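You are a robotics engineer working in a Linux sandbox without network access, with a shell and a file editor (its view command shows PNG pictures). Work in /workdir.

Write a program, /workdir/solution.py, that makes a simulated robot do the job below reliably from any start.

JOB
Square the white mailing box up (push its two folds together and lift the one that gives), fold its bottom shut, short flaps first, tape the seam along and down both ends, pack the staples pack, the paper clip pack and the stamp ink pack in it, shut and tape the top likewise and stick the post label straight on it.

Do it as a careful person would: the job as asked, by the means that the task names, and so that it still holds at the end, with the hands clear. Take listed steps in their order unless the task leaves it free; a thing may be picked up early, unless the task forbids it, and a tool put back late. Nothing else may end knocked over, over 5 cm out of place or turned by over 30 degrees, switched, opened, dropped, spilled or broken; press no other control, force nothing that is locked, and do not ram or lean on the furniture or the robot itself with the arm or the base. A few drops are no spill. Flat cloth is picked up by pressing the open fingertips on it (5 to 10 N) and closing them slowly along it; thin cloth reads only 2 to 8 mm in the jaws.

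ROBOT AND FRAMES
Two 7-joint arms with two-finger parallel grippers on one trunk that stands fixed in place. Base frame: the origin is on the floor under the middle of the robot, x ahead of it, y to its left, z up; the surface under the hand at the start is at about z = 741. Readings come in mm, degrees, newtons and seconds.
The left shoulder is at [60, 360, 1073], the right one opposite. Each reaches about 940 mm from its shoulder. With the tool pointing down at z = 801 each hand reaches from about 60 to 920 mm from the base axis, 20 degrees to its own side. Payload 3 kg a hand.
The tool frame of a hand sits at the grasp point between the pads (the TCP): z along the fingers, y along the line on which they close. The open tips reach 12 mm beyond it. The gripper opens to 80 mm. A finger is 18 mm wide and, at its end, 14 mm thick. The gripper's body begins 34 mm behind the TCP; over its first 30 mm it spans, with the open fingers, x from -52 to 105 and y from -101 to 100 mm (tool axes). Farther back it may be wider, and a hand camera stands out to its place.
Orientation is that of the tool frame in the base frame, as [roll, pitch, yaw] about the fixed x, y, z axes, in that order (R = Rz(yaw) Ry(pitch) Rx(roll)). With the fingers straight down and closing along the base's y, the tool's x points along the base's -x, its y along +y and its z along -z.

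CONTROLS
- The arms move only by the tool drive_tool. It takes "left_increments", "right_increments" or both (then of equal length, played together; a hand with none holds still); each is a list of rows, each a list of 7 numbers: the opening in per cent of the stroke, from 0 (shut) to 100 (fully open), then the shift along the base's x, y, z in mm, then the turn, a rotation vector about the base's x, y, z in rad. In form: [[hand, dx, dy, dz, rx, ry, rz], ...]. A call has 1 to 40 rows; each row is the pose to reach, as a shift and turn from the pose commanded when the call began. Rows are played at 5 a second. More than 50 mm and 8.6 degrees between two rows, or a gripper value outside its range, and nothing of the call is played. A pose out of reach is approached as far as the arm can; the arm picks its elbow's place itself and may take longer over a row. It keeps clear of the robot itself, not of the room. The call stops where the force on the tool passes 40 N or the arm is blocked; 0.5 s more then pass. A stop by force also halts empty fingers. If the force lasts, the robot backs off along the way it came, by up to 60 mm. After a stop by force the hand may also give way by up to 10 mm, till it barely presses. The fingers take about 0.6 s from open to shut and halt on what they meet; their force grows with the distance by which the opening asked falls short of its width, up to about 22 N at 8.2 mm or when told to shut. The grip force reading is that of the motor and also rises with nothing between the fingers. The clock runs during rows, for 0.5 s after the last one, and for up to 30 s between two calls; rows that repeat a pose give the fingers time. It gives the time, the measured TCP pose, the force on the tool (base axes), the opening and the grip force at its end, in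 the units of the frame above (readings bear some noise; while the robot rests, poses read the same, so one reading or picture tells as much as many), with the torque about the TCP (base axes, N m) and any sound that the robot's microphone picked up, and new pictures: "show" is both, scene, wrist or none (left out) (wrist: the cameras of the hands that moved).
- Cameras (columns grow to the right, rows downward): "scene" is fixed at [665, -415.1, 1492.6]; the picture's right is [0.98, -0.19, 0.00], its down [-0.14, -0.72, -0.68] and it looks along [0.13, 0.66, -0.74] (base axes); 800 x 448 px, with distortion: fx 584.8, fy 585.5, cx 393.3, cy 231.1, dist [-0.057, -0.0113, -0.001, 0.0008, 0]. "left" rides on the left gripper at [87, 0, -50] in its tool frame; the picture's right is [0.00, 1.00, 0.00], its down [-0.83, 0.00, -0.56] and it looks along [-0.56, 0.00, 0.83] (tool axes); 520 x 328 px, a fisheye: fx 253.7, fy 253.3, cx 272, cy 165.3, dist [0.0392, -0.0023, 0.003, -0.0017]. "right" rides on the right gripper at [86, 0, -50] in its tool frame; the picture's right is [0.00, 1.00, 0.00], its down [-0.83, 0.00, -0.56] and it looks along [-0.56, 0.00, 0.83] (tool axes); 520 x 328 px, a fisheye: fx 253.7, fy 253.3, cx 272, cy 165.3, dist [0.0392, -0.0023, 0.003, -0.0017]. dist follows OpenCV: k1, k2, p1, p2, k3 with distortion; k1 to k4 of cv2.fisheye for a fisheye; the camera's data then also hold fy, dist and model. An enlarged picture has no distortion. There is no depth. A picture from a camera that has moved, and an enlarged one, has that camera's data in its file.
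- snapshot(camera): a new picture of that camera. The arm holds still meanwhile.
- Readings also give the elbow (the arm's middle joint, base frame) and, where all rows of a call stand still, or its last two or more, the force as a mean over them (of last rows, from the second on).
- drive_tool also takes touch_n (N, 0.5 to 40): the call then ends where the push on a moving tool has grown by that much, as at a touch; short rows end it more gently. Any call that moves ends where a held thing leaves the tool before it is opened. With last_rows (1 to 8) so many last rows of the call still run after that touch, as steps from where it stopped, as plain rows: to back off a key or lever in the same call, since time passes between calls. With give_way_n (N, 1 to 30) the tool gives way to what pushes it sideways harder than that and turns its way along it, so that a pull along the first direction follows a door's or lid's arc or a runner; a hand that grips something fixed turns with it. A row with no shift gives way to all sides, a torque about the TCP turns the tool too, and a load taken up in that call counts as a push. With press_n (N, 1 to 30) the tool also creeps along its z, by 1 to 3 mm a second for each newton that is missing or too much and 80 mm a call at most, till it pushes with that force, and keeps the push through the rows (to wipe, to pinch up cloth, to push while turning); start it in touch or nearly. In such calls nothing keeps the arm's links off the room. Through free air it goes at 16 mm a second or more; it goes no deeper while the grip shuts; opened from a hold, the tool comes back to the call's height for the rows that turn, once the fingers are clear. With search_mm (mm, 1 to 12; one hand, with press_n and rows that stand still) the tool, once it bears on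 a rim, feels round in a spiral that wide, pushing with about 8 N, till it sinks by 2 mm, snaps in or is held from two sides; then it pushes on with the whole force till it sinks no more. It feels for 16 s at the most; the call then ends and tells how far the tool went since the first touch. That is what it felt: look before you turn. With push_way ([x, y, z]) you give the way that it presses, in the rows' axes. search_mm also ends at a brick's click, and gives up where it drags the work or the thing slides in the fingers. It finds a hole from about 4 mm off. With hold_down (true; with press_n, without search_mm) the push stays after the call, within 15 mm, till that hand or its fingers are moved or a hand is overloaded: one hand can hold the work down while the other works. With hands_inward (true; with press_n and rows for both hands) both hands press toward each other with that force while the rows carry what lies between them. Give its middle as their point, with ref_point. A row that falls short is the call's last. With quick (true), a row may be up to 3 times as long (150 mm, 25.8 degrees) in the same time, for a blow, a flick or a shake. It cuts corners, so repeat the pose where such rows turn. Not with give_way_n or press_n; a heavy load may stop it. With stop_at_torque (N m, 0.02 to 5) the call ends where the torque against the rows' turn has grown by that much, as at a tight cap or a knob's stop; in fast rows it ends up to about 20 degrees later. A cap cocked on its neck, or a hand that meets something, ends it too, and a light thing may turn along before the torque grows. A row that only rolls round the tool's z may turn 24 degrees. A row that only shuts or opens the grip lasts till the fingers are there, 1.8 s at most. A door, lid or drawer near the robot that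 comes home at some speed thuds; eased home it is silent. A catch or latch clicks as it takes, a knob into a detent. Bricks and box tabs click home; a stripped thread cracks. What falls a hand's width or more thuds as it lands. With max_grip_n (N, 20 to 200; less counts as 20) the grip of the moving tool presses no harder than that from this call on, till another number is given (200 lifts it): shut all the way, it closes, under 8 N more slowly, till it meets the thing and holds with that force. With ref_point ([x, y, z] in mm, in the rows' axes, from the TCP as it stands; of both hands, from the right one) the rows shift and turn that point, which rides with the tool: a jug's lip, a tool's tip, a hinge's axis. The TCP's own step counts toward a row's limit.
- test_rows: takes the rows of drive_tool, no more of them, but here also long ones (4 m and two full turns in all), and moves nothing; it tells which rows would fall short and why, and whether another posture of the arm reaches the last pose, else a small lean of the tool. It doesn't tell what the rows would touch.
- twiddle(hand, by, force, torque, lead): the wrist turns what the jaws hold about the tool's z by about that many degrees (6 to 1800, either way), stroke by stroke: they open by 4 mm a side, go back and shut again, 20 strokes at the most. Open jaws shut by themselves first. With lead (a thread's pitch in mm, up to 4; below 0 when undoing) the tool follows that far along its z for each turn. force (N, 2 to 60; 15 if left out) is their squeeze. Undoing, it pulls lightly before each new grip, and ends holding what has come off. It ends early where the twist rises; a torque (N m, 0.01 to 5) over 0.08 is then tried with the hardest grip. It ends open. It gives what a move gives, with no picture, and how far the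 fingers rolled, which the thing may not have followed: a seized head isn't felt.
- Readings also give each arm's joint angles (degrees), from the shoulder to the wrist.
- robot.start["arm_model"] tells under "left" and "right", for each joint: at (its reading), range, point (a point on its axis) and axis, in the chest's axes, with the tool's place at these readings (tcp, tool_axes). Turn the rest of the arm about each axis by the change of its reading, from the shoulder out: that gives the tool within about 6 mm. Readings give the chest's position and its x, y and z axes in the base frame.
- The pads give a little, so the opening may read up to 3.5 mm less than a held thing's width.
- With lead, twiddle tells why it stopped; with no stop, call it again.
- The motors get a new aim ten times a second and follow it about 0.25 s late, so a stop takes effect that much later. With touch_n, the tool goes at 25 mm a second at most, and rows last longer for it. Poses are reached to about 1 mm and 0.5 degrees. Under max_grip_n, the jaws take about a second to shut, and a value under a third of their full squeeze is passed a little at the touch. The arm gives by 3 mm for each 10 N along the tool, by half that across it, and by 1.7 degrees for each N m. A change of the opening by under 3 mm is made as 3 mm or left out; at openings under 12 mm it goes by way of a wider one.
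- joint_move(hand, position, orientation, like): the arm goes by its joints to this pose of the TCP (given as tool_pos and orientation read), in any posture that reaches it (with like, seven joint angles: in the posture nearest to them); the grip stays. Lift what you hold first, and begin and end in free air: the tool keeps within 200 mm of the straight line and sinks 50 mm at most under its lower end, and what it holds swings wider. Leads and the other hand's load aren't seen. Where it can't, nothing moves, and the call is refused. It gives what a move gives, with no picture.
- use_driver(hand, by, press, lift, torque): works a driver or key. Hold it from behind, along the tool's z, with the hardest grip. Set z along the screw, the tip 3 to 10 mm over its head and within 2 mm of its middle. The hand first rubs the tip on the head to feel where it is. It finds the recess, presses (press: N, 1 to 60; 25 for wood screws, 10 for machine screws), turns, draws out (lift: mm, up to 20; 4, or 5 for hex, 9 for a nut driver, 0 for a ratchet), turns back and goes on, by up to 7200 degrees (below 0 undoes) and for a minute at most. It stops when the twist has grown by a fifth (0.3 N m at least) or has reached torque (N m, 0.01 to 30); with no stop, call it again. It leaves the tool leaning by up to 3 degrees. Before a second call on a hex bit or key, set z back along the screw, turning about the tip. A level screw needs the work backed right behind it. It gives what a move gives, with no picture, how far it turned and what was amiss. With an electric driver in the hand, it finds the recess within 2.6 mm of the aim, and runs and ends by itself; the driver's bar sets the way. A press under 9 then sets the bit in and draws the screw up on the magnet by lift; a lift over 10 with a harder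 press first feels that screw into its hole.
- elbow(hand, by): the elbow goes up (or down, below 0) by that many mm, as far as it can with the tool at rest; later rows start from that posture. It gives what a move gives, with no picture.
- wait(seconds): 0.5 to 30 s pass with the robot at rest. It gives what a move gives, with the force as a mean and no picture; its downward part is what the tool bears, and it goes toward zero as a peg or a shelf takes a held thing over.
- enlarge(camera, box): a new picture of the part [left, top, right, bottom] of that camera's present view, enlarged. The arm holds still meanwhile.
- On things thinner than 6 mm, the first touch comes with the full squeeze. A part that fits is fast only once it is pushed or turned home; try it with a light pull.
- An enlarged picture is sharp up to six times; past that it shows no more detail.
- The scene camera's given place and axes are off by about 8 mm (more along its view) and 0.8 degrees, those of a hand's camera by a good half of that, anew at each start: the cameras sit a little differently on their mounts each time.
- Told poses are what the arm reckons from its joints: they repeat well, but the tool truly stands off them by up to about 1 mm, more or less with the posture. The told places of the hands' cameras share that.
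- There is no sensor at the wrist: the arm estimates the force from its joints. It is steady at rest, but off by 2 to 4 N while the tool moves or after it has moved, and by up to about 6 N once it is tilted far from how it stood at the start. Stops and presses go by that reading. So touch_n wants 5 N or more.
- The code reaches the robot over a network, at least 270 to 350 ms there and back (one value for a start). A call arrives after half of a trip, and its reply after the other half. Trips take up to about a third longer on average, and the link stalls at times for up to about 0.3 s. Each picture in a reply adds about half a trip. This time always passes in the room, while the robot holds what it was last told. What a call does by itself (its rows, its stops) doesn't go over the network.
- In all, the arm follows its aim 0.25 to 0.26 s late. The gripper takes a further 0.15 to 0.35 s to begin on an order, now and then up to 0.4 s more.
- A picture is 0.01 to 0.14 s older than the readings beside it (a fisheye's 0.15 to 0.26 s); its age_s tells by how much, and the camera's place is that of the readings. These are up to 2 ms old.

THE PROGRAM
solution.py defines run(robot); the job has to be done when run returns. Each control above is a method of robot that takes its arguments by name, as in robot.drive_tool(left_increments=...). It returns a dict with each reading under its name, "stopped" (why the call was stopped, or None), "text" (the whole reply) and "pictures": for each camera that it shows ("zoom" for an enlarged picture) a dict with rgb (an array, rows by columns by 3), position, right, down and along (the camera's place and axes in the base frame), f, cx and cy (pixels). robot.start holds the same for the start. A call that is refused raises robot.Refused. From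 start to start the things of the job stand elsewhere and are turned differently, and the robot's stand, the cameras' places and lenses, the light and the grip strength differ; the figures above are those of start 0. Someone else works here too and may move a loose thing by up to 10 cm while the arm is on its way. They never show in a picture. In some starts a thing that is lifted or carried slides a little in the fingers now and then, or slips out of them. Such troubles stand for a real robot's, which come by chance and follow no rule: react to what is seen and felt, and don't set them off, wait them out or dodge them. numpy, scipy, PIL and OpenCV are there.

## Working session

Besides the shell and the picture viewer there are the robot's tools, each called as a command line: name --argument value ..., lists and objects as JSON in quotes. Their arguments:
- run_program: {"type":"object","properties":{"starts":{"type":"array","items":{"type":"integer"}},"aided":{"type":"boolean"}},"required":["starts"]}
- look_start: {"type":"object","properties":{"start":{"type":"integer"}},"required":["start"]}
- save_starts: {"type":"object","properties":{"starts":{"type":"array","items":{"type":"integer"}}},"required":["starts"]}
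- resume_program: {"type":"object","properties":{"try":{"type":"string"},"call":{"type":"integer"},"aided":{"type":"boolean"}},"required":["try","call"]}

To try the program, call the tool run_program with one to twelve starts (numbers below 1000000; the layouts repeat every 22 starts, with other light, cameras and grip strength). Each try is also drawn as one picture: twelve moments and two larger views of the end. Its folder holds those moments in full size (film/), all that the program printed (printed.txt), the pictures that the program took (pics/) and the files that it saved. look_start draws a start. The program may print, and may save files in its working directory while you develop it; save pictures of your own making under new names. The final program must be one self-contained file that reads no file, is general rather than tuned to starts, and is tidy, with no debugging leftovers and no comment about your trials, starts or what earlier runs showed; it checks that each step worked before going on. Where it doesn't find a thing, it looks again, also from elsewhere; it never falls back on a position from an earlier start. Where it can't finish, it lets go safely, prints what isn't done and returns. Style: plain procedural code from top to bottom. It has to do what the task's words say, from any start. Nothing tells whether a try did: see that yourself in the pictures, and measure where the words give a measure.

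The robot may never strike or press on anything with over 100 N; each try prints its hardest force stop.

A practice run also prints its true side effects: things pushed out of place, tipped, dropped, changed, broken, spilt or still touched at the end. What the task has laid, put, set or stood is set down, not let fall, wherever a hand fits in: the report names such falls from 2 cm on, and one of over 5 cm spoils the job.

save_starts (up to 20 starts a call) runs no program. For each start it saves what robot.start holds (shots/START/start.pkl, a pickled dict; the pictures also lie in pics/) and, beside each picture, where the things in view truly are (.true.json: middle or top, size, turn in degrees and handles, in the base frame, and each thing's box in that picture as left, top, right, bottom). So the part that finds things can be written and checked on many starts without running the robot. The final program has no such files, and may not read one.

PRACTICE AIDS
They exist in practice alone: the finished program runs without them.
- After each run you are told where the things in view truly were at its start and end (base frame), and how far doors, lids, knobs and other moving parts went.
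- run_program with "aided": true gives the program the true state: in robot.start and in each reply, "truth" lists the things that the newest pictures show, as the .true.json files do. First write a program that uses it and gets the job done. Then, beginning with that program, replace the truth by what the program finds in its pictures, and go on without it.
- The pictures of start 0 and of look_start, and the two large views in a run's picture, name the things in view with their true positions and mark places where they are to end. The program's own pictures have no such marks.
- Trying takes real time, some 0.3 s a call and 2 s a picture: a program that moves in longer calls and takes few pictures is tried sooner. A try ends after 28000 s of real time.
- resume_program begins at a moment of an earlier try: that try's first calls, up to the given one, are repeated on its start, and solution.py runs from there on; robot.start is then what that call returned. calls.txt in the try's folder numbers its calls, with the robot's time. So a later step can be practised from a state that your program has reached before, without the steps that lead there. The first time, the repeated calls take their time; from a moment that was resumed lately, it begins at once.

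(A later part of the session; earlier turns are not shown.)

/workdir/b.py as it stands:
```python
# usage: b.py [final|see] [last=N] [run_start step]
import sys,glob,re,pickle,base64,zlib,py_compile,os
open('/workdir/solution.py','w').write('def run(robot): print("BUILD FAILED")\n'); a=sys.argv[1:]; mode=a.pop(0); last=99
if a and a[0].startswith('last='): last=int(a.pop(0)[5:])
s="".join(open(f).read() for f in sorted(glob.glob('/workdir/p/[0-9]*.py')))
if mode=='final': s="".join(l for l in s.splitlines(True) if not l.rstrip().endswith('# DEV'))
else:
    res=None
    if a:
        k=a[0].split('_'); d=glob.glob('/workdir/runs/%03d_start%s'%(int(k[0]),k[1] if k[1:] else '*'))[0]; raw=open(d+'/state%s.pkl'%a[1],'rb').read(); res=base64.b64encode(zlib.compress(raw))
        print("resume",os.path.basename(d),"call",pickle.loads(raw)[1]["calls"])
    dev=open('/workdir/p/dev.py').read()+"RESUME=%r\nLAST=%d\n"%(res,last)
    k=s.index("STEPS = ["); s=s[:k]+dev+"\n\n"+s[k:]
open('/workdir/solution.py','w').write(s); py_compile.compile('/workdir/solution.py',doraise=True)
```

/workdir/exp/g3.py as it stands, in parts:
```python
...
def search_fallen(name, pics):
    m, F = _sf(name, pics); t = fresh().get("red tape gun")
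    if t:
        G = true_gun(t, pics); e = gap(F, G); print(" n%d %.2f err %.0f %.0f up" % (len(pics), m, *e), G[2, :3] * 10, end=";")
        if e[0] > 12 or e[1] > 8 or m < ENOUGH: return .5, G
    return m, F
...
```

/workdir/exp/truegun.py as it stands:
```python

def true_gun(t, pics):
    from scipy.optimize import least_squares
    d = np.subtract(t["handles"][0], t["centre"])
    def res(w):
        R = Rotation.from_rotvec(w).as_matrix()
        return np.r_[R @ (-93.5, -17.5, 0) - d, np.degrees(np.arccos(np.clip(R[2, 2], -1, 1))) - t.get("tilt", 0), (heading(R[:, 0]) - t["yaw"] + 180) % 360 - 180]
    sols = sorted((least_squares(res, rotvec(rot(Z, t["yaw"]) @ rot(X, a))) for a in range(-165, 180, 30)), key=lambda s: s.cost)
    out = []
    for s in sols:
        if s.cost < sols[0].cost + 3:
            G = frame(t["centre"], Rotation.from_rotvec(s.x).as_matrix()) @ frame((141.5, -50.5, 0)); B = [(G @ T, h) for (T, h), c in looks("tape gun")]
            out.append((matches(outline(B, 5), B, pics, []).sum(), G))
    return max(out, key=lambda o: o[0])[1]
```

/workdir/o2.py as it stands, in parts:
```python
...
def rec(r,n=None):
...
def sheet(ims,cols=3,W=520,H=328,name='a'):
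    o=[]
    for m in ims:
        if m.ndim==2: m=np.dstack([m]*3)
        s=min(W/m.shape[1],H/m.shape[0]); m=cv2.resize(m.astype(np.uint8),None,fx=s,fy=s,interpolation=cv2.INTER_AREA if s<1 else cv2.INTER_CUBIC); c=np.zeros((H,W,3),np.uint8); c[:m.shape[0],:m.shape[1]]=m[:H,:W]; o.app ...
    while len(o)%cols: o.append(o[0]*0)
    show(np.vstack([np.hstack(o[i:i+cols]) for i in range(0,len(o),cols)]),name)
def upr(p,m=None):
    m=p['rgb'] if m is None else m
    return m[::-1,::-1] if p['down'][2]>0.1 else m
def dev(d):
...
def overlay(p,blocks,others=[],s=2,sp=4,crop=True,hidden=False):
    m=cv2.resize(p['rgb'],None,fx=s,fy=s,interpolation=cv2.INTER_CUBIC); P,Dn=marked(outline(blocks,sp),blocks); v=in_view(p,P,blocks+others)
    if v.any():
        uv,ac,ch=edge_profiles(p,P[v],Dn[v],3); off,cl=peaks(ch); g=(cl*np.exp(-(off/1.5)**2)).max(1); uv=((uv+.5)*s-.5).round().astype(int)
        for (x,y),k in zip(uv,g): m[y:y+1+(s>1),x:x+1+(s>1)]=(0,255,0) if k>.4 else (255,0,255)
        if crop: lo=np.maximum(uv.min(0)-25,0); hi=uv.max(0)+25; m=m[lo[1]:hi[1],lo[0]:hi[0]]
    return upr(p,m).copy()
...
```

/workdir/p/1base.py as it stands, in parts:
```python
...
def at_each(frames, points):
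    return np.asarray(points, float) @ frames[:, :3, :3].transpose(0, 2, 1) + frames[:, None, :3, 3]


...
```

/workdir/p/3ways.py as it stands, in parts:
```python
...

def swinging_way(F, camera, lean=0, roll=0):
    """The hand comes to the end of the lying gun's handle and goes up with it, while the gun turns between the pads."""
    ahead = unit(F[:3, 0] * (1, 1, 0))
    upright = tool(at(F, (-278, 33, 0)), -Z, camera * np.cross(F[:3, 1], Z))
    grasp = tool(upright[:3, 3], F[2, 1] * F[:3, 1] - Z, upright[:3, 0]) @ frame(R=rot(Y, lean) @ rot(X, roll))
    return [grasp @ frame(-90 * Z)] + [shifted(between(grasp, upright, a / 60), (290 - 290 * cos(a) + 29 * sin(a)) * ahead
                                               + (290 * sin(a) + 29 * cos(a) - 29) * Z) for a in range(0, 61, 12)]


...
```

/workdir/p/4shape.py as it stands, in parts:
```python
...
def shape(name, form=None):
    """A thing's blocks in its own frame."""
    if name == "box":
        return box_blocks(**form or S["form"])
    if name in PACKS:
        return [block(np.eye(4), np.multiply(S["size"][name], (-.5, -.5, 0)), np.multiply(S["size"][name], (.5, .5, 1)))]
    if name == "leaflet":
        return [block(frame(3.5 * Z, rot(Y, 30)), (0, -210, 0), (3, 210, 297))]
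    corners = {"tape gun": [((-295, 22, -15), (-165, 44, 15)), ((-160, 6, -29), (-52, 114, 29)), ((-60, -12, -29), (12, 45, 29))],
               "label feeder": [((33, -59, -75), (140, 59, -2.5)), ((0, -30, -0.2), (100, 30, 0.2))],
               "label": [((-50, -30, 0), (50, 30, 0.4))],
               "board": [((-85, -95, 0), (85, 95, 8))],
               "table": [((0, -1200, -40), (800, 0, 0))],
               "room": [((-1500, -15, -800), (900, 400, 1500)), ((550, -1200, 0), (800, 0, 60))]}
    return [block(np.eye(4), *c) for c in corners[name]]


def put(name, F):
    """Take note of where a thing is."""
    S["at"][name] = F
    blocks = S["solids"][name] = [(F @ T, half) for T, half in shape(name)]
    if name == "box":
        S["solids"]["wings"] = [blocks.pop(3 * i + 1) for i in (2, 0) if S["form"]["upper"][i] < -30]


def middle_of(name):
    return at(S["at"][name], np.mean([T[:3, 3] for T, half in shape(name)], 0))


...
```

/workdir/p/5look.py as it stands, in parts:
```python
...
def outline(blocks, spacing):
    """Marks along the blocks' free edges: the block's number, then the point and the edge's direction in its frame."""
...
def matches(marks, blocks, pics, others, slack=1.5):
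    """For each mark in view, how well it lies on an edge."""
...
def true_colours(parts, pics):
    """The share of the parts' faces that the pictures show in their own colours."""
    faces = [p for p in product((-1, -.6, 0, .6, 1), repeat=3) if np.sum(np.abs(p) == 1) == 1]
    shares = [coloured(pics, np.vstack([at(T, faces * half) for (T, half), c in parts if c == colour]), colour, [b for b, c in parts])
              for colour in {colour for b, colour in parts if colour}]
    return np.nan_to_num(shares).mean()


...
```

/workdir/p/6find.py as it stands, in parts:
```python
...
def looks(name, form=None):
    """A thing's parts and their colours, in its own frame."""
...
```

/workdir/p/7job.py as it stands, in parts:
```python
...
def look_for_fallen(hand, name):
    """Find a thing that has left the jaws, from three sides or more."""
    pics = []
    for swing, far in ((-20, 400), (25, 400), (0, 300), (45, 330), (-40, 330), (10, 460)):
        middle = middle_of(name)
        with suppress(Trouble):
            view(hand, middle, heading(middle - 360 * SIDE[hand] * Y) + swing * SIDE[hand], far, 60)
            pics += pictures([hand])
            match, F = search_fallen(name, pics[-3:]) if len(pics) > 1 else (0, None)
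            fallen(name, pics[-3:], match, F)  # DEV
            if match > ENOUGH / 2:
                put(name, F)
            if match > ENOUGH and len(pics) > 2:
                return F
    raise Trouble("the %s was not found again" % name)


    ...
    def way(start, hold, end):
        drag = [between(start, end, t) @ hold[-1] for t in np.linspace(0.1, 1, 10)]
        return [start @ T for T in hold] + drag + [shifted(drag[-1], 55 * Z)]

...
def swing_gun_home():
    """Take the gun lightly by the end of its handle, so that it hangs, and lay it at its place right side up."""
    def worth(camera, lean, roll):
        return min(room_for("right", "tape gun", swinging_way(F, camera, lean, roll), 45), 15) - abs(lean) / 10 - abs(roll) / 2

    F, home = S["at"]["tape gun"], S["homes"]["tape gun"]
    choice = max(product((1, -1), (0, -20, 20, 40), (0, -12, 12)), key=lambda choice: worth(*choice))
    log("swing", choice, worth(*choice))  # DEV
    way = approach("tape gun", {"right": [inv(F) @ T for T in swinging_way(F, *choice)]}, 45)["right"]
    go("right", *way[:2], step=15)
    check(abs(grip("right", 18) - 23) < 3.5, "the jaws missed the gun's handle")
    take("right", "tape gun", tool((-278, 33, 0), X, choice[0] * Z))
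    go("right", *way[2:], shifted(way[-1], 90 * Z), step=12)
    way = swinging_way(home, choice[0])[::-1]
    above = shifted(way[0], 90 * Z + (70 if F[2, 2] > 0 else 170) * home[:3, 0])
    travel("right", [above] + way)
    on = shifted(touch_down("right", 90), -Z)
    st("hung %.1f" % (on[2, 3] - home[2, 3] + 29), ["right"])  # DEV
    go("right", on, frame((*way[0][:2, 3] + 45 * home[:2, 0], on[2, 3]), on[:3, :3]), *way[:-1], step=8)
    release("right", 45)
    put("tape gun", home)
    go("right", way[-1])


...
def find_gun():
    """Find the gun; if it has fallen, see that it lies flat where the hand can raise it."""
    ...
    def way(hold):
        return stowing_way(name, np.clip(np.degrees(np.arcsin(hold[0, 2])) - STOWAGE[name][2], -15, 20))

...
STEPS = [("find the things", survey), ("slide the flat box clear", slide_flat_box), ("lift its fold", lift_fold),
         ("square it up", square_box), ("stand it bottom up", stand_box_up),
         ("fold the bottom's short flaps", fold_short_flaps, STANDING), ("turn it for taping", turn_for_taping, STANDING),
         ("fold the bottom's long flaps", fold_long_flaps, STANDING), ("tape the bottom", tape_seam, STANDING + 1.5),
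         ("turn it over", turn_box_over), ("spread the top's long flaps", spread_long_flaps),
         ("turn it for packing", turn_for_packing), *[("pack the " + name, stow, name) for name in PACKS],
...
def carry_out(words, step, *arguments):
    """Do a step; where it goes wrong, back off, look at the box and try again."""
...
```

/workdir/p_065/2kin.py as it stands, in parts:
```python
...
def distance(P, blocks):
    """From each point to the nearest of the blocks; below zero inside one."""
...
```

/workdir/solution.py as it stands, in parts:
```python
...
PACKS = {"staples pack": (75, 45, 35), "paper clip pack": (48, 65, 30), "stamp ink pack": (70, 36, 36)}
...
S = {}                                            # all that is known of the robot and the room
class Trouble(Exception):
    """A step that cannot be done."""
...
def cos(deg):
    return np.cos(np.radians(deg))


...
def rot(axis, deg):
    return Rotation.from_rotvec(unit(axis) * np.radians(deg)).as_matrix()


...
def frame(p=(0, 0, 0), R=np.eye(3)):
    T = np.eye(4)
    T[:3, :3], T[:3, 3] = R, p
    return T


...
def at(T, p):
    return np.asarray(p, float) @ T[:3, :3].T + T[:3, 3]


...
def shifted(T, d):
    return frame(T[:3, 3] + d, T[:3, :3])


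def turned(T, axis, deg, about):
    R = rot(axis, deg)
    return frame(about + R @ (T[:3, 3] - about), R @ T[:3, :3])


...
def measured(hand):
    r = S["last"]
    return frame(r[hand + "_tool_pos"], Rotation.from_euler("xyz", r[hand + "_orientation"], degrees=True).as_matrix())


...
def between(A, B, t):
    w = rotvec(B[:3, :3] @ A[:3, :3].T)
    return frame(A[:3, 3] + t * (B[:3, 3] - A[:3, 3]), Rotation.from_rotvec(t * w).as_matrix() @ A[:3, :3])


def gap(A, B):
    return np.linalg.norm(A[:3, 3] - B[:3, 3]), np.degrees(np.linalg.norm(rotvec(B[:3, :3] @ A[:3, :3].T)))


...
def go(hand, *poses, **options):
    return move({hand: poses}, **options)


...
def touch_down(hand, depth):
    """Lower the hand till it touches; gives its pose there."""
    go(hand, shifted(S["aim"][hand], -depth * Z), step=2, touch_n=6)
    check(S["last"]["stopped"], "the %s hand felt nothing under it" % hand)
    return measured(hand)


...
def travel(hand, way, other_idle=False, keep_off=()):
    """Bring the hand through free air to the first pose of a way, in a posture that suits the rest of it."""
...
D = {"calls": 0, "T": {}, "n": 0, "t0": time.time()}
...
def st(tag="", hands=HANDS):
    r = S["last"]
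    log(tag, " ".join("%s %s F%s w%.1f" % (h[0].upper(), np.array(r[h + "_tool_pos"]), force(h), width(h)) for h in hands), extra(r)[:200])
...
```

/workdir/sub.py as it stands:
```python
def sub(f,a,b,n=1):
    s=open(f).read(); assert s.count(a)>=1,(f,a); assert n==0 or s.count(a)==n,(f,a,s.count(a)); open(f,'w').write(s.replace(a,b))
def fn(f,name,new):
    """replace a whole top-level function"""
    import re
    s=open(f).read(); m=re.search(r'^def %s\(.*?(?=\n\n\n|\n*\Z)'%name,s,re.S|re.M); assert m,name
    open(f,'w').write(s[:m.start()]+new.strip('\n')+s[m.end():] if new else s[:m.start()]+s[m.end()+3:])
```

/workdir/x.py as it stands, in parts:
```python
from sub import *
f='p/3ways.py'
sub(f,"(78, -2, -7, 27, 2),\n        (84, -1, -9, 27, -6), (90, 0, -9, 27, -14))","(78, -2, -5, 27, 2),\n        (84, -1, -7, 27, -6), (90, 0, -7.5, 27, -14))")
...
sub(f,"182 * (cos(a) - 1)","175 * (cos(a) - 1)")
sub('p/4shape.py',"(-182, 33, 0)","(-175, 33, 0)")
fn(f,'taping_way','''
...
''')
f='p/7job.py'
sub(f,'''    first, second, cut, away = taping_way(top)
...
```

```bash
cd /workdir && cat > /tmp/e.py <<'E'
exec(open('/workdir/sub.py').read())
sub('p/4shape.py','''((550, -1200, 0), (800, 0, 60))]}''','''((550, -1200, 0), (800, 0, 60)),
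                        ((-150, -1800, -800), (900, -1305, 1500))]}''')
sub('p/3ways.py','def swinging_way(F, camera, lean=0, roll=0):','def swinging_way(F, camera, lean=0, roll=0, steepest=60):')
sub('p/3ways.py','between(grasp, upright, a / 60)','between(grasp, upright, a / steepest)')
sub('p/3ways.py','for a in range(0, 61, 12)]','for a in range(0, steepest + 1, 12)]')
sub('p/7job.py','''    way = swinging_way(home, choice[0])[::-1]
    above = shifted(way[0], 90 * Z + (70 if F[2, 2] > 0 else 170) * home[:3, 0])
    travel("right", [above] + way)
    on = shifted(touch_down("right", 90), -Z)
    st("hung %.1f" % (on[2, 3] - home[2, 3] + 29), ["right"])  # DEV
    go("right", on, frame((*way[0][:2, 3] + 45 * home[:2, 0], on[2, 3]), on[:3, :3]), *way[:-1], step=8)
''','''    way = swinging_way(home, choice[0], steepest=84)[::-1]
    above = shifted(way[0], 40 * Z)
    travel("right", [turned(above, np.cross(Z, home[:3, 0]), 30, above[:3, 3]), above] + way)
    go("right", above, turn=3)
    longer = max(0, touch_down("right", 80)[2, 3] - way[0][2, 3])
    st("hung %.1f" % (measured("right")[2, 3] - home[2, 3] + 29), ["right"])  # DEV
    go("right", *[shifted(T, longer * cos(12 * i) * Z) for i, T in enumerate(way[:-1])], step=8)
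''')
sub('p/7job.py','''                return F
    raise Trouble("the %s was not found again" % name)''','''                return F
    put(name, shifted(S["at"][name], (at(S["at"]["table"], (200, -700, 30)) - middle_of(name)) / 3))
    raise Trouble("the %s was not found again" % name)''')
E
python3 /tmp/e.py && cat > exp/g4.py <<'E'

for _n in ("tip_over", "swing_gun_home"):
    def _w(*a, f=globals()[_n], n=_n): print(n, D["calls"], end=" "); return f(*a)
    globals()[_n] = _w
def drops():
    S["size"] = dict(PACKS); S["homes"]["box"] = S["at"]["box"]
    find_gun(); H = S["at"]["tape gun"]
    for dx, dy, yaw in ((70, 20, 0), (90, 60, -25)):
        S["homes"]["tape gun"] = shifted(H, S["at"]["table"][:3, :3] @ (dx, dy, 0)) @ frame(R=rot(Z, yaw) @ rot(X, 180))
        swing_gun_home()
        S["homes"]["tape gun"] = H
        carry_out("back", put_gun_back)
        find_gun(); print("now", gap(H, S["at"]["tape gun"]))
STEPS[8] = ("drops", drops)
E
python3 b.py see last=8 65_14 8 && cat exp/g4.py >> solution.py && python3 -c "import ast;ast.parse(open('/workdir/solution.py').read())"
```

```text
resume 065_start14 call 210
```

resume_program --try "065_start14" --call 210 --aided true

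```text
start 14: the program ran to its end; ended at 1520 s after 273 calls; force stops 0; side effects: none; picture: runs/071_start14/film.png
truly, at the start (base frame, mm): staples pack middle [811.0, 267.0, 759.0], turned -89.0 degrees; white mailing box inside top [687.0, -6.0, 812.0], turned -103.0 degrees; paper clip pack middle [901.0, 262.0, 757.0], turned -99.0 degrees; stamp ink pack middle [851.0, 169.0, 760.0], turned -5.0 degrees; post label middle [825.0, -370.0, 809.0], turned -68.0 degrees; white mailing box back bottom flap middle [609.0, -142.0, 745.0], turned to 0.0 degrees (shut 90.0, open 0.0); white mailing box right bottom flap middle [605.0, -177.0, 738.0], turned to -0.0 degrees (shut 90.0, open 0.0); white mailing box back wall middle [696.0, -163.0, 745.0], turned to 178.0 degrees (shut 90.0, open 0.0); white mailing box right wall middle [687.0, -197.0, 738.0], turned to 2.0 degrees (shut 90.0, open 0.0); white mailing box front bottom flap middle [644.0, 4.0, 735.0], turned to 0.0 degrees (shut 90.0, open 0.0); white mailing box left bottom flap middle [656.0, 37.0, 742.0], turned to 0.0 degrees (shut 90.0, open 0.0); white mailing box right top flap middle [770.0, -216.0, 738.0], turned to -0.0 degrees (shut 90.0, open 0.0); white mailing box back top flap middle [782.0, -183.0, 745.0], turned to 0.0 degrees (shut 90.0, open 0.0); red tape gun middle [625.0, -457.0, 763.0], turned -85.0 degrees
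truly, at the end (base frame, mm): white mailing box middle [662.0, -79.0, 860.0], turned 0.0 degrees; staples pack middle [811.0, 267.0, 759.0], turned -89.0 degrees; white mailing box inside top [663.0, -2.0, 905.0], turned 0.0 degrees; paper clip pack middle [901.0, 262.0, 757.0], turned -99.0 degrees; stamp ink pack middle [851.0, 169.0, 760.0], turned -5.0 degrees; post label middle [825.0, -370.0, 809.0], turned -68.0 degrees; white mailing box back bottom flap middle [669.0, 44.0, 934.0], turned to 53.3 degrees (shut 90.0, open 0.0); white mailing box left bottom flap middle [592.0, -3.0, 905.0], turned to 92.3 degrees (shut 90.0, open 0.0); white mailing box front bottom flap middle [662.0, -48.0, 934.0], turned to 53.3 degrees (shut 90.0, open 0.0); white mailing box back wall middle [669.0, 75.0, 860.0], turned to 92.6 degrees (shut 90.0, open 0.0); white mailing box right bottom flap middle [740.0, 0.0, 905.0], turned to 92.2 degrees (shut 90.0, open 0.0); white mailing box left wall middle [554.0, -1.0, 860.0], turned to 87.4 degrees (shut 90.0, open 0.0); white mailing box right wall middle [778.0, -2.0, 860.0], turned to 87.4 degrees (shut 90.0, open 0.0); white mailing box back top flap middle [669.0, 75.0, 771.0], turned to 0.6 degrees (shut 90.0, open 0.0); white mailing box left top flap middle [554.0, -1.0, 775.0], turned to 0.0 degrees (shut 90.0, open 0.0); red tape gun middle [597.0, -463.0, 761.0], turned -85.0 degrees
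truly, parts that move: white mailing box back bottom flap turns from 90 (shut) to 0 (open) degrees: 0 at the start, 0 to 53.3 on the way, 53.3 at the end; white mailing box right bottom flap turns from 90 (shut) to 0 (open) degrees: -0 at the start, -0 to 92.2 on the way, 92.2 at the end; white mailing box back wall turns from 90 (shut) to 0 (open) degrees: 178 at the start, 92.6 to 178 on the way, 92.6 at the end; white mailing box right wall turns from 90 (shut) to 0 (open) degrees: 2 at the start, 2 to 87.4 on the way, 87.4 at the end; white mailing box front bottom flap turns from 90 (shut) to 0 (open) degrees: 0 at the start, 0 to 53.3 on the way, 53.3 at the end; white mailing box left bottom flap turns from 90 (shut) to 0 (open) degrees: 0 at the start, 0 to 92.3 on the way, 92.3 at the end; white mailing box right top flap turns from 90 (shut) to 0 (open) degrees: -0 at the start, -0 to -0 on the way, -0 at the end; white mailing box back top flap turns from 90 (shut) to 0 (open) degrees: 0 at the start, 0 to 0.6 on the way, 0.6 at the end
swing_gun_home 213 Could not back: the tape gun was not found again.
  call 251
Could not back: the tape gun was not found again.
  call 277
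Could not back: the tape gun was not found again.
  call 303
Could not back: the tape gun was not found again.
  call 329
Could not back: the tape gun was not found again.
  call 355
Could not drops: the tape gun was not found again.
  call 376
Could not drops: the tape gun was not found again.
  call 402
Could not drops: the tape gun was not found again.
  call 428
Could not drops: the tape gun was not found again.
  call 454
Could not drops: the tape gun was not found again.
  call 480
Not done: drops; turn it over; spread the top's long flaps; turn it for packing; pack the staples pack; pack the paper clip pack; pack the stamp ink pack; fold the top's short flaps; turn it back for taping; fold the top's long flaps; tape the top; stick the label on; press the label down
end: step 8 calls 483 clock 1501 real 1244
```

```bash
cd /workdir && grep "fallen\|hung\|fits\|swing" runs/071_start14/log.txt | head -14 | cut -c1-200; cat p/5look.py | sed -n 1,202p
```

```text
213  swing (1, 0, 0) 15.0
228  hung 298.9 R [ 626.5 -598.  1032.4] F[-0.3  0.9 -0.5] w22.0 stopped in row 19 (right hand): the force on the tool changed by as much as was asked; the commanded pose now lies on the row's line, a
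239    fits 33/5 17/0 23/3 22/3 21/9 19/5 21/22 21/11 26/28 12/1 11/3 17/22 31/9 21/19 42/10 14/43 19/27 26/15 20/19 23/26
239 !!   fallen tape gun rec 29 0.11 at [ 606.2 -531.8  777.7] true [597.0, -463.0, 761.0] up [ 3.4 -9.3  1.1] yaw 129
242    fits 31/7 13/5 23/8 23/8 23/1 20/2 20/23 19/23 24/20 23/17 13/6 7/0 11/14 12/4 10/12 15/43 19/27 21/5 19/14 22/24
242 !!   fallen tape gun rec 30 0.10 at [ 604.5 -316.6  791.5] true [597.0, -463.0, 761.0] up [ 3.2  9.5 -0.8] yaw -98
245    fits 15/0 15/4 23/10 25/5 19/8 19/2 23/11 23/15 23/23 6/0 20/15 5/0 30/12 19/26 9/2 16/23 14/9 18/27 17/19 15/3
245 !!   fallen tape gun rec 31 0.08 at [ 597.4 -518.4  786. ] true [597.0, -463.0, 761.0] up [ 3.6 -9.3  0. ] yaw 129
248    fits 16/1 18/2 18/5 16/4 20/2 19/2 15/4 16/2 24/24 13/6 21/19 21/9 12/39 12/0 11/6 21/10 16/23 17/6 16/18 16/18
248 !!   fallen tape gun rec 32 0.09 at [ 584.7 -460.9  783.6] true [597.0, -463.0, 761.0] up [ 3.4 -9.4 -0.2] yaw -97
251    fits 17/1 27/1 21/5 17/2 21/1 20/5 19/3 15/2 26/27 23/11 24/18 22/8 29/11 14/35 14/31 10/10 18/22 20/13 18/10 20/15
251 !!   fallen tape gun rec 33 0.11 at [ 582.5 -459.1  787.3] true [597.0, -463.0, 761.0] up [ 3.9 -9.2 -0.1] yaw -99
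    F = look_for_fallen("right", "tape gun")
  File "solution.py", line 1156, in look_for_fallen


def project(pic, P, mount=None):
    """Pixels of points in the base frame; the mount is the camera's shift (mm) and turn (degrees) from its told place."""
    mount = S["mount"][pic["name"]] if mount is None else mount
    q = at(inv(pic["told"] @ frame(mount[:3], Rotation.from_rotvec(mount[3:], degrees=True).as_matrix())), P)
    k = pic["dist"]
    if pic["model"] == "fisheye":
        r = np.sqrt(q[..., 0]**2 + q[..., 1]**2) + 1e-9
        t = np.arctan2(r, q[..., 2])
        s = np.where(t < 1.4, t * np.polyval([*k[::-1], 1], t * t), 9) / r
        u, v = q[..., 0] * s, q[..., 1] * s
    else:
        u, v = (q[..., i] / np.maximum(q[..., 2], 1) for i in (0, 1))
        r2 = np.minimum(u * u + v * v, 1.5)
        s = np.polyval([k[4], k[1], k[0], 1], r2)
        u, v = u * s + 2 * k[2] * u * v + k[3] * (r2 + 2 * u * u), v * s + k[2] * (r2 + 2 * v * v) + 2 * k[3] * u * v
    return np.stack([pic["cx"] + pic["f"] * u, pic["cy"] + pic["fy"] * v], -1)


def develop(pic, camera):
    """Add to a picture what the search in it needs: its tones (brightness and two hues) and the arms that hide things."""
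    r, g, b = cv2.split(np.log(cv2.GaussianBlur(np.asarray(pic["rgb"], np.float32), (0, 0), 0.7) + 12))
    tones = cv2.merge([(r + g + b) / 3, r - g, g - b])
    told = frame(pic["position"], np.column_stack([pic["right"], pic["down"], pic["along"]]))
    arms = np.vstack([np.c_[middles[0], radii + 3][:30] for middles, radii in (balls(hand, joints(hand)) for hand in HANDS)])
    arms = arms[np.linalg.norm(arms[:, :3] - told[:3, 3], axis=1) > arms[:, 3] + 35]
    return dict(pic, name=camera, told=told, tones=tones, arms=arms, maps={})


def pictures(cameras):
    return [develop(note(S["robot"].snapshot(camera=camera))["pictures"][camera], camera) for camera in cameras]


def in_view(pic, P, blocks):
    """Which points the picture shows, unhidden by the blocks and the arms."""
    eye = pic["told"][:3, 3]
    uv, far = project(pic, P), np.linalg.norm(P - eye, axis=1)
    rays = (P - eye) / far[:, None]
    shown = np.all((uv > 4) & (uv < np.array(pic["tones"].shape[1::-1]) - 5), 1) & (rays @ pic["told"][:3, 2] > cos(58))
    middles, radii = pic["arms"][:, :3] - eye, pic["arms"][:, 3]
    along = np.clip(rays @ middles.T, 0, far[:, None])
    shown &= np.all(np.sum(middles**2, 1) - 2 * along * (rays @ middles.T) + along**2 > radii**2, 1)
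    for T, half in blocks:
        start, way = at(inv(T), eye), rays @ T[:3, :3] + 1e-12
        middle, reach = -start / way, np.abs(np.maximum(half - 0.15, 0) / way)
        shown &= (middle - reach).max(1).clip(0) > np.minimum((middle + reach).min(1), far)
    return shown


def sample(image, uv):
    uv = np.asarray(uv, np.float32)
    return cv2.remap(image, uv[..., 0], uv[..., 1], cv2.INTER_LINEAR, borderMode=cv2.BORDER_REPLICATE)


def outline(blocks, spacing):
    """Marks along the blocks' free edges: the block's number, then the point and the edge's direction in its frame."""
    marks = []
    for i, (T, half) in enumerate(blocks):
        for axis, count in enumerate((2 * half / spacing).astype(int)):
            marks += [(i, *np.roll(((2 * k + 1) / count - 1, a, b), axis) * half, *np.eye(3)[axis])
                      for a in (-1, 1) for b in (-1, 1) for k in range(count)]
    marks = np.array(marks)
    P = marked(marks, blocks)[0]
    return marks[np.sum([distance(P, [b]) < 0.6 for b in blocks], 0) == 1]


def marked(marks, blocks):
    T = np.array([T for T, half in blocks])[marks[:, 0].astype(int)]
    return T[:, :3, 3] + np.einsum("nij,nj->ni", T[:, :3, :3], marks[:, 1:4]), np.einsum("nij,nj->ni", T[:, :3, :3], marks[:, 4:])


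def edge_profiles(pic, P, directions, reach):
    """For points on edges: their pixels, the way across, and how sharply the picture changes at each half pixel that way."""
    uv = project(pic, P)
    along = project(pic, P + directions) - uv
    along /= np.linalg.norm(along, axis=1, keepdims=True) + 1e-9
    across, steps = along[:, ::-1] * (-1, 1), np.arange(-reach - 1.5, reach + 1.6, 0.5)
    strip = sum(sample(pic["tones"], (uv + k * along)[:, None] + steps[:, None] * across[:, None]) for k in (-1.5, 0, 1.5)) / 3
    return uv, across, np.linalg.norm(strip[:, 4:] - strip[:, :-4], axis=2)


def peaks(change):
    """The offsets of the edges in profiles, and how clear they are (0 to 1)."""
    before, peak, after = change[:, :-2], change[:, 1:-1], change[:, 2:]
    steps = np.arange(peak.shape[1]) - peak.shape[1] // 2
    offsets = steps / 2 + np.clip((after - before) / (2 * peak - before - after + 1e-9), -1, 1) / 4
    return offsets, (peak >= before) * (peak >= after) * peak**2 / (peak**2 + 0.08**2)


def matches(marks, blocks, pics, others, slack=1.5):
    """For each mark in view, how well it lies on an edge."""
    P, directions = marked(marks, blocks)
    found = [[]]
    for pic in pics:
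        shown = in_view(pic, P, blocks + others)
        if shown.any():
            offsets, clear = peaks(edge_profiles(pic, P[shown], directions[shown], 2 * slack)[2])
            found.append(np.max(clear * np.exp(-(offsets / slack)**2), 1))
    return np.concatenate(found)


def sweep(J, clear, spread):
    """The change of the first three numbers, and then of each other one, that brings most marks onto edges."""
    middle = clear.shape[1] // 2
    near = np.pad(cv2.blur(cv2.dilate(clear.astype(np.float32), np.ones((1, 7))), (5, 1)), ((0, 0), (1, 1)), constant_values=0.2)
    span = np.minimum(2.5 * spread, 0.3 * middle / (np.sqrt(np.sum(J**2, 0) / (1 + np.sum(J != 0, 0))) + 1e-9))
    line, step = np.linspace(-1, 1, 13), np.zeros(len(spread))
    cube = np.stack(np.meshgrid(line, line, line), -1).reshape(-1, 3) @ np.diag(span)[:3]
    for changes in (cube, *(line[:, None] * d for d in np.diag(span)[3:]), cube[::3] / 5):
        columns = np.rint(2 * (step + changes) @ J.T).astype(int).clip(-middle - 1, middle + 1) + middle + 1
        worth = near[np.arange(len(J)), columns].sum(1) - 0.5 * np.sum(((step + changes) / spread)**2, 1)
        step = step + changes[np.argmax(worth)]
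    return step


def fit(model, start, spread, pics, others, reaches=(24, 12, 4, 2.5, 2), spacing=6):
    """Adjust the numbers of a model, which gives blocks and the cameras' mounts, till its edges lie on those in the pictures."""
    x, spread = np.array(start, float), np.array(spread, float)
    marks = outline(model(x)[0], spacing)
    for reach in reaches:
        models = [model(x + d) for d in np.vstack([0 * x, np.eye(len(x)) * 0.05])]
        points = [marked(marks, blocks) for blocks, mounts in models]
        S["mount"] = models[0][1]
        J, change = [], []
        for pic in pics:
            shown = in_view(pic, points[0][0], models[0][0] + others)
            if shown.any():
                pixels = np.array([project(pic, P[shown], mounts[pic["name"]]) for (P, d), (b, mounts) in zip(points, models)])
                uv, across, profiles = edge_profiles(pic, points[0][0][shown], points[0][1][shown], reach)
                J.append(np.sum((pixels[1:] - uv) * across, 2).T / 0.05)
                change.append(profiles)
        if not J:
            break
        J, (offsets, clear) = np.vstack(J), peaks(np.vstack(change))
        if reach > 10:
            x += sweep(J, clear, spread)
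            continue
        best = np.arange(len(J)), np.argmax(clear * np.exp(-(offsets / reach)**2), 1)
        offsets, clear, step = offsets[best], clear[best], 0 * x
        for scale in (1, 0.6, 0.4, 0.4):
            weights = 0.3 * clear / (1 + ((offsets - J @ step) / (scale * reach))**2)**2
            step = np.linalg.solve(J.T * weights @ J + np.diag(spread**-2), J.T @ (weights * offsets) + (start - x) / spread**2)
        x += step
    blocks, S["mount"] = model(x)
    found = matches(marks, blocks, pics, others)
    return x, found.sum() / (len(found) + 8)


def colour_map(pic, colour):
    """For each pixel, how surely it is of that colour."""
    if colour not in pic["maps"]:
        low, high = np.array(COLOURS[colour], np.float32).T
        tones = pic["tones"] - np.float32(S["white"][pic["name"]])
        pic["maps"][colour] = np.clip(0.5 + (np.minimum(tones - low, high - tones) / np.float32((0.2, 0.05, 0.05))).min(2), 0, 1)
    return pic["maps"][colour]


def coloured(pics, P, colour, blocks=()):
    """The share of the points, unhidden by the box and the blocks, that have that colour; nan if too few are in view."""
    blocks = [*S["solids"]["box"], *blocks]
    seen = np.concatenate([sample(colour_map(pic, colour), project(pic, P)[None])[0][in_view(pic, P, blocks)] for pic in pics])
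    return seen.mean() if len(seen) > min(len(P) / 4, 20) else np.nan


def true_colours(parts, pics):
    """The share of the parts' faces that the pictures show in their own colours."""
    faces = [p for p in product((-1, -.6, 0, .6, 1), repeat=3) if np.sum(np.abs(p) == 1) == 1]
    shares = [coloured(pics, np.vstack([at(T, faces * half) for (T, half), c in parts if c == colour]), colour, [b for b, c in parts])
              for colour in {colour for b, colour in parts if colour}]
    return np.nan_to_num(shares).mean()


def open_view(pic):
    """The pixels that are not taken up by the arms."""
    if "open" not in pic["maps"]:
        mask, eye = np.ones(pic["tones"].shape[:2], np.float32), pic["told"][:3, 3]
        for *middle, radius in pic["arms"]:
            if unit(middle - eye) @ pic["told"][:3, 2] > 0.5:
                rim = at(tool(middle, middle - eye, pic["told"][:3, 0]), [rot(Z, a) @ X * radius for a in range(0, 360, 30)])
                cv2.fillPoly(mask, [np.int32(project(pic, rim))], 0)
        pic["maps"]["open"] = np.pad(mask[1:-1, 1:-1], 1)
    return pic["maps"]["open"]


def likely_places(parts, places, pics, count):
    """Of many places, a few distinct ones where a thing's parts fall on their own colours in the pictures."""
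    hits, seen = np.zeros((2, len(places)))
    rng = np.random.default_rng(0)
    for colour in sorted({colour for b, colour in parts if colour}):
        P = np.vstack([at(T, rng.beta(0.6, 0.6, (40, 3)) * 1.9 * half - 0.95 * half) for (T, half), c in parts if c == colour])
        P = at_each(places, rng.permutation(P)[:80])
        for pic in pics:
            both_maps = cv2.blur(cv2.merge([colour_map(pic, colour) * open_view(pic), open_view(pic)]), (5, 5))
            hit, shown = sample(both_maps, project(pic, P)).mean(1).T
            hits, seen = hits + hit, seen + shown
    worth, best = hits / (seen + 0.15 * seen.max() + 1e-9), []
    for i in range(count):
        best.append(places[np.argmax(worth)])
        alike = (np.linalg.norm(places[:, :3, 3] - best[-1][:3, 3], axis=1) < 30) & (places[:, :3, 0] @ best[-1][:3, 0] > cos(17))
        worth[alike] = -1
    return best
```

```bash
cd /workdir && cat > /tmp/a.py <<'E'
exec(open('/workdir/o2.py').read())
def log(*a,**k): print(*a)
d=rec('/workdir/runs/071_start14/rec030.pkl'); pics=dev(d)
exec(open('/workdir/exp/truegun.py').read().split('_sf =')[0])
G=true_gun(d['T']['red tape gun'],pics); print(G, S['at']['tape gun'])
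B=[(G@T,h) for (T,h),c in looks('tape gun')]
print(matches(outline(B,3.5),B,pics,[]).mean(), true_colours([((G@T,h),c) for (T,h),c in looks('tape gun')],pics))
sheet([upr(p) for p in pics]+[overlay(p,B) for p in pics],3,400,250)
E
python3 /tmp/a.py
```

```text
[[   0.1   -1.    -0.   659.8]
 [  -1.    -0.1   -0.1 -599.3]
 [   0.1    0.    -1.   767. ]
 [   0.     0.     0.     1. ]] [[   0.1   -1.    -0.   657.7]
 [  -1.    -0.1   -0.  -585.2]
 [   0.     0.    -1.   762.5]
 [   0.     0.     0.     1. ]]
0.6428675453348053 0.6544779
```

View /workdir/v/a.png

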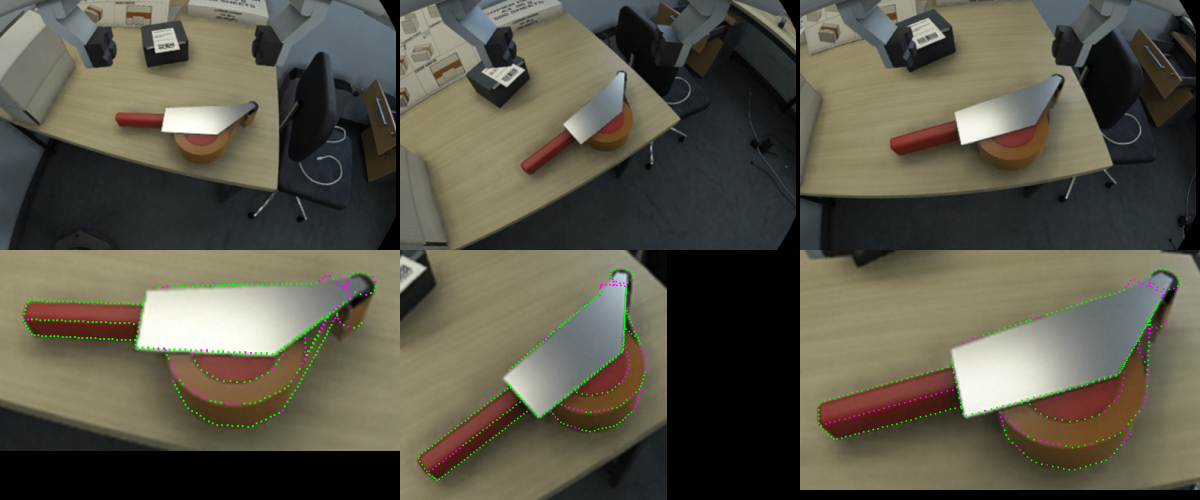

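```bash
cd /workdir && cat > /tmp/e.py <<'E'
exec(open('/workdir/sub.py').read())
sub('p/5look.py','''    rng = np.random.default_rng(0)
    for colour in sorted(''','''    rng, covers = np.random.default_rng(0), [b for b, colour in parts if not colour]
    for colour in sorted(''')
sub('p/5look.py','''        P = at_each(places, rng.permutation(P)[:80])
''','''        uncovered = distance(P[:, None] + np.outer(range(6, 60, 2), Z), covers).min(1) > 2
        P = at_each(places, rng.permutation(P[uncovered])[:80])
''')
E
python3 /tmp/e.py; cat > fg.py <<'E'
exec(open('/workdir/o2.py').read())
exec(open('/workdir/exp/truegun.py').read().split('_sf =')[0])
def log(*a,**k): D['l']=a
def one(f):
    d=rec(f); S.setdefault('size',dict(PACKS)); pics=dev(d); t=time.time()
    m,F=search_fallen('tape gun',pics); G=true_gun(d['T']['red tape gun'],pics)
    return f[-22:],len(pics),round(m,2),np.round(gap(F,G)),G[2,:3]*10,'%.0fs'%(time.time()-t), sorted(D['l'][1:],key=lambda s:-int(s.split('/')[0]))[:4]
from multiprocessing import Pool
fs=['/workdir/runs/071_start14/rec%03d.pkl'%n for n in (29,30,31,32,33)]+['/workdir/runs/069_start14/rec%03d.pkl'%n for n in (31,32,35,38,52,53,56,61,62)]
for r in Pool(4).map(one,fs): print(*r)
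E
python3 fg.py; nproc
```

```text
071_start14/rec029.pkl 2 0.76 [2. 1.] [  0.6   0.4 -10. ] 25s ['76/69', '76/69', '42/10', '33/5']
071_start14/rec030.pkl 3 0.74 [2. 1.] [  0.6   0.4 -10. ] 30s ['74/68', '59/63', '31/7', '24/20']
071_start14/rec031.pkl 3 0.73 [2. 1.] [  0.6   0.4 -10. ] 32s ['73/65', '70/64', '30/12', '26/2']
071_start14/rec032.pkl 3 0.72 [3. 1.] [  0.6   0.4 -10. ] 38s ['72/68', '29/47', '24/24', '21/19']
071_start14/rec033.pkl 3 0.74 [2. 1.] [  0.6   0.4 -10. ] 36s ['74/68', '34/46', '29/11', '27/1']
069_start14/rec031.pkl 2 0.33 [23.  4.] [-7.4 -6.7 -0. ] 29s ['47/46', '37/55', '37/47', '36/26']
069_start14/rec032.pkl 3 0.5 [13.  5.] [-7.4 -6.7 -0. ] 37s ['50/68', '40/36', '39/34', '37/47']
069_start14/rec035.pkl 3 0.73 [4. 1.] [ 0. -0. 10.] 38s ['73/67', '73/67', '73/67', '35/37']
069_start14/rec038.pkl 3 0.77 [2. 1.] [ 0. -0. 10.] 39s ['77/71', '41/69', '40/50', '38/47']
069_start14/rec052.pkl 2 0.39 [38.  3.] [-7.5 -6.7 -0. ] 30s ['39/75', '35/29', '35/20', '34/25']
069_start14/rec053.pkl 3 0.53 [28.  7.] [-7.5 -6.7 -0. ] 39s ['53/86', '38/27', '37/33', '37/67']
069_start14/rec056.pkl 3 0.7 [3. 1.] [-0.  0. 10.] 39s ['70/67', '70/67', '42/48', '35/22']
069_start14/rec061.pkl 2 0.63 [2. 2.] [  0.6   0.4 -10. ] 23s ['71/58', '71/56', '40/7', '31/16']
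069_start14/rec062.pkl 3 0.63 [2. 3.] [  0.6   0.4 -10. ] 26s ['72/57', '72/57', '37/0', '27/10']
2
```

```bash
cd /workdir && cat > /tmp/a.py <<'E'
exec(open('/workdir/o2.py').read())
def log(*a,**k): print(*a)
d=rec('/workdir/runs/069_start14/rec053.pkl'); pics=dev(d)
exec(open('/workdir/exp/truegun.py').read().split('_sf =')[0])
G=true_gun(d['T']['red tape gun'],pics); m,F=search_fallen('tape gun',pics); print(middle_of('tape gun'),d['T']['red tape gun']['centre'])
ims=[]
for H in (G,F):
    B=[(H@T,h) for (T,h),c in looks('tape gun')]
    print(matches(outline(B,3.5),B,pics,[]).mean(), true_colours([((H@T,h),c) for (T,h),c in looks('tape gun')],pics)); ims+=[overlay(p,B) for p in pics]
sheet(ims,3,400,250)
E
python3 /tmp/a.py
```

```text
  fits 26/33 21/43 21/43 20/21 21/22 19/20 20/19 18/26 28/39 37/33 34/29 31/0 30/32 38/27 34/32 34/21 53/86 26/59 37/67 28/64
[ 571.2 -399.6  814.3] [596.0, -400.0, 821.0]
0.6293997744108023 0.7680867
0.5350399426961228 0.8589701
```

View /workdir/v/a.png

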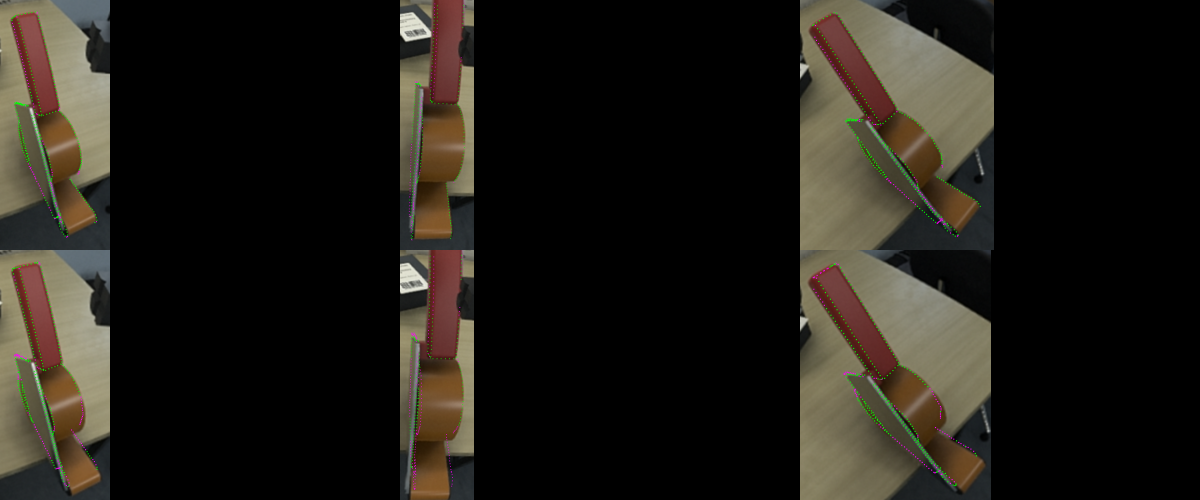

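```bash
cd /workdir && python3 b.py see last=8 65_14 8 && cat exp/g4.py >> solution.py && python3 -c "import ast;ast.parse(open('/workdir/solution.py').read())"
```

```text
resume 065_start14 call 210
```

resume_program --try "065_start14" --call 210 --aided true

```text
start 14: the program ran to its end; ended at 1745 s after 398 calls; force stops 4, the hardest at 46 N; side effects: ct gun is still touched; picture: runs/072_start14/film.png
truly, at the start (base frame, mm): staples pack middle [811.0, 267.0, 759.0], turned -89.0 degrees; white mailing box inside top [687.0, -6.0, 812.0], turned -103.0 degrees; paper clip pack middle [901.0, 262.0, 757.0], turned -99.0 degrees; stamp ink pack middle [851.0, 169.0, 760.0], turned -5.0 degrees; post label middle [825.0, -370.0, 809.0], turned -68.0 degrees; white mailing box back bottom flap middle [609.0, -142.0, 745.0], turned to 0.0 degrees (shut 90.0, open 0.0); white mailing box right bottom flap middle [605.0, -177.0, 738.0], turned to -0.0 degrees (shut 90.0, open 0.0); white mailing box back wall middle [696.0, -163.0, 745.0], turned to 178.0 degrees (shut 90.0, open 0.0); white mailing box right wall middle [687.0, -197.0, 738.0], turned to 2.0 degrees (shut 90.0, open 0.0); white mailing box front bottom flap middle [644.0, 4.0, 735.0], turned to 0.0 degrees (shut 90.0, open 0.0); white mailing box left bottom flap middle [656.0, 37.0, 742.0], turned to 0.0 degrees (shut 90.0, open 0.0); white mailing box right top flap middle [770.0, -216.0, 738.0], turned to -0.0 degrees (shut 90.0, open 0.0); white mailing box back top flap middle [782.0, -183.0, 745.0], turned to 0.0 degrees (shut 90.0, open 0.0); red tape gun middle [625.0, -457.0, 763.0], turned -85.0 degrees
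truly, at the end (base frame, mm): white mailing box middle [662.0, -79.0, 860.0], turned 0.0 degrees; staples pack middle [811.0, 267.0, 759.0], turned -89.0 degrees; paper clip pack middle [901.0, 262.0, 757.0], turned -99.0 degrees; stamp ink pack middle [851.0, 169.0, 760.0], turned -5.0 degrees; post label middle [830.0, -375.0, 809.0], turned -70.0 degrees; label feeder middle [861.0, -363.0, 771.0], turned -70.0 degrees; red tape gun middle [676.0, -409.0, 762.0], turned -110.0 degrees; white mailing box front top flap middle [662.0, -78.0, 771.0], turned to 0.1 degrees (shut 90.0, open 0.0); white mailing box back bottom flap middle [669.0, 44.0, 934.0], turned to 53.3 degrees (shut 90.0, open 0.0); white mailing box left bottom flap middle [592.0, -3.0, 905.0], turned to 92.3 degrees (shut 90.0, open 0.0); white mailing box front bottom flap middle [662.0, -48.0, 934.0], turned to 53.3 degrees (shut 90.0, open 0.0); white mailing box back wall middle [669.0, 75.0, 860.0], turned to 92.6 degrees (shut 90.0, open 0.0); white mailing box right wall middle [778.0, -2.0, 860.0], turned to 87.4 degrees (shut 90.0, open 0.0); white mailing box right bottom flap middle [740.0, 0.0, 905.0], turned to 92.2 degrees (shut 90.0, open 0.0); white mailing box left wall middle [554.0, -1.0, 860.0], turned to 87.4 degrees (shut 90.0, open 0.0); white mailing box left top flap middle [554.0, -1.0, 775.0], turned to 0.0 degrees (shut 90.0, open 0.0)
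truly, parts that move: white mailing box back bottom flap turns from 90 (shut) to 0 (open) degrees: 0 at the start, 0 to 53.3 on the way, 53.3 at the end; white mailing box right bottom flap turns from 90 (shut) to 0 (open) degrees: -0 at the start, -0 to 92.2 on the way, 92.2 at the end; white mailing box back wall turns from 90 (shut) to 0 (open) degrees: 178 at the start, 92.6 to 178 on the way, 92.6 at the end; white mailing box right wall turns from 90 (shut) to 0 (open) degrees: 2 at the start, 2 to 87.4 on the way, 87.4 at the end; white mailing box front bottom flap turns from 90 (shut) to 0 (open) degrees: 0 at the start, 0 to 53.3 on the way, 53.3 at the end; white mailing box left bottom flap turns from 90 (shut) to 0 (open) degrees: 0 at the start, 0 to 92.3 on the way, 92.3 at the end; white mailing box right top flap turns from 90 (shut) to 0 (open) degrees: -0 at the start, -0 to -0 on the way, -0 at the end; white mailing box back top flap turns from 90 (shut) to 0 (open) degrees: 0 at the start, 0 to 0.6 on the way, 0.6 at the end
swing_gun_home 213 swing_gun_home 242 now (np.float64(12.013683057392216), np.float64(0.23494148641458293))
swing_gun_home 285 Could not drops: stopped in row 17 (right hand): the force on the tool passed its limit at 40 N (the readings are from after the stop); the commanded pose is now the measured one.
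  call 302
swing_gun_home 318 swing_gun_home 356 swing_gun_home 385 Could not drops: the tape gun does not lie flat.
  call 412
swing_gun_home 429 swing_gun_home 458 swing_gun_home 487 Could not drops: stopped in row 17 (right hand): the force on the tool passed its limit at 40 N (the readings are from after the stop); the commanded pose is now the measured one.
  call 503
swing_gun_home 519 Could not drops: stopped in row 17 (right hand): the force on the tool passed its limit at 46 N (the readings are from after the stop); the commanded pose is now the measured one.
  call 534
swing_gun_home 550 swing_gun_home 577 Could not drops: stopped in row 17 (right hand): the force on the tool passed its limit at 40 N (the readings are from after the stop); the commanded pose is now the measured one.
  call 605
Not done: drops; turn it over; spread the top's long flaps; turn it for packing; pack the staples pack; pack the paper clip pack; pack the stamp ink pack; fold the top's short flaps; turn it back for taping; fold the top's long flaps; tape the top; stick the label on; press the label down
end: step 8 calls 608 clock 1744 real 1484
```

```bash
cd /workdir; python3 b.py see && timeout 500 python3 dry.py 7 11 2>&1 | tail -8
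```

```text
 7 step 20 tilt 61 room 6 {} []
11 step 20 tilt 32 room 6 {} []
```

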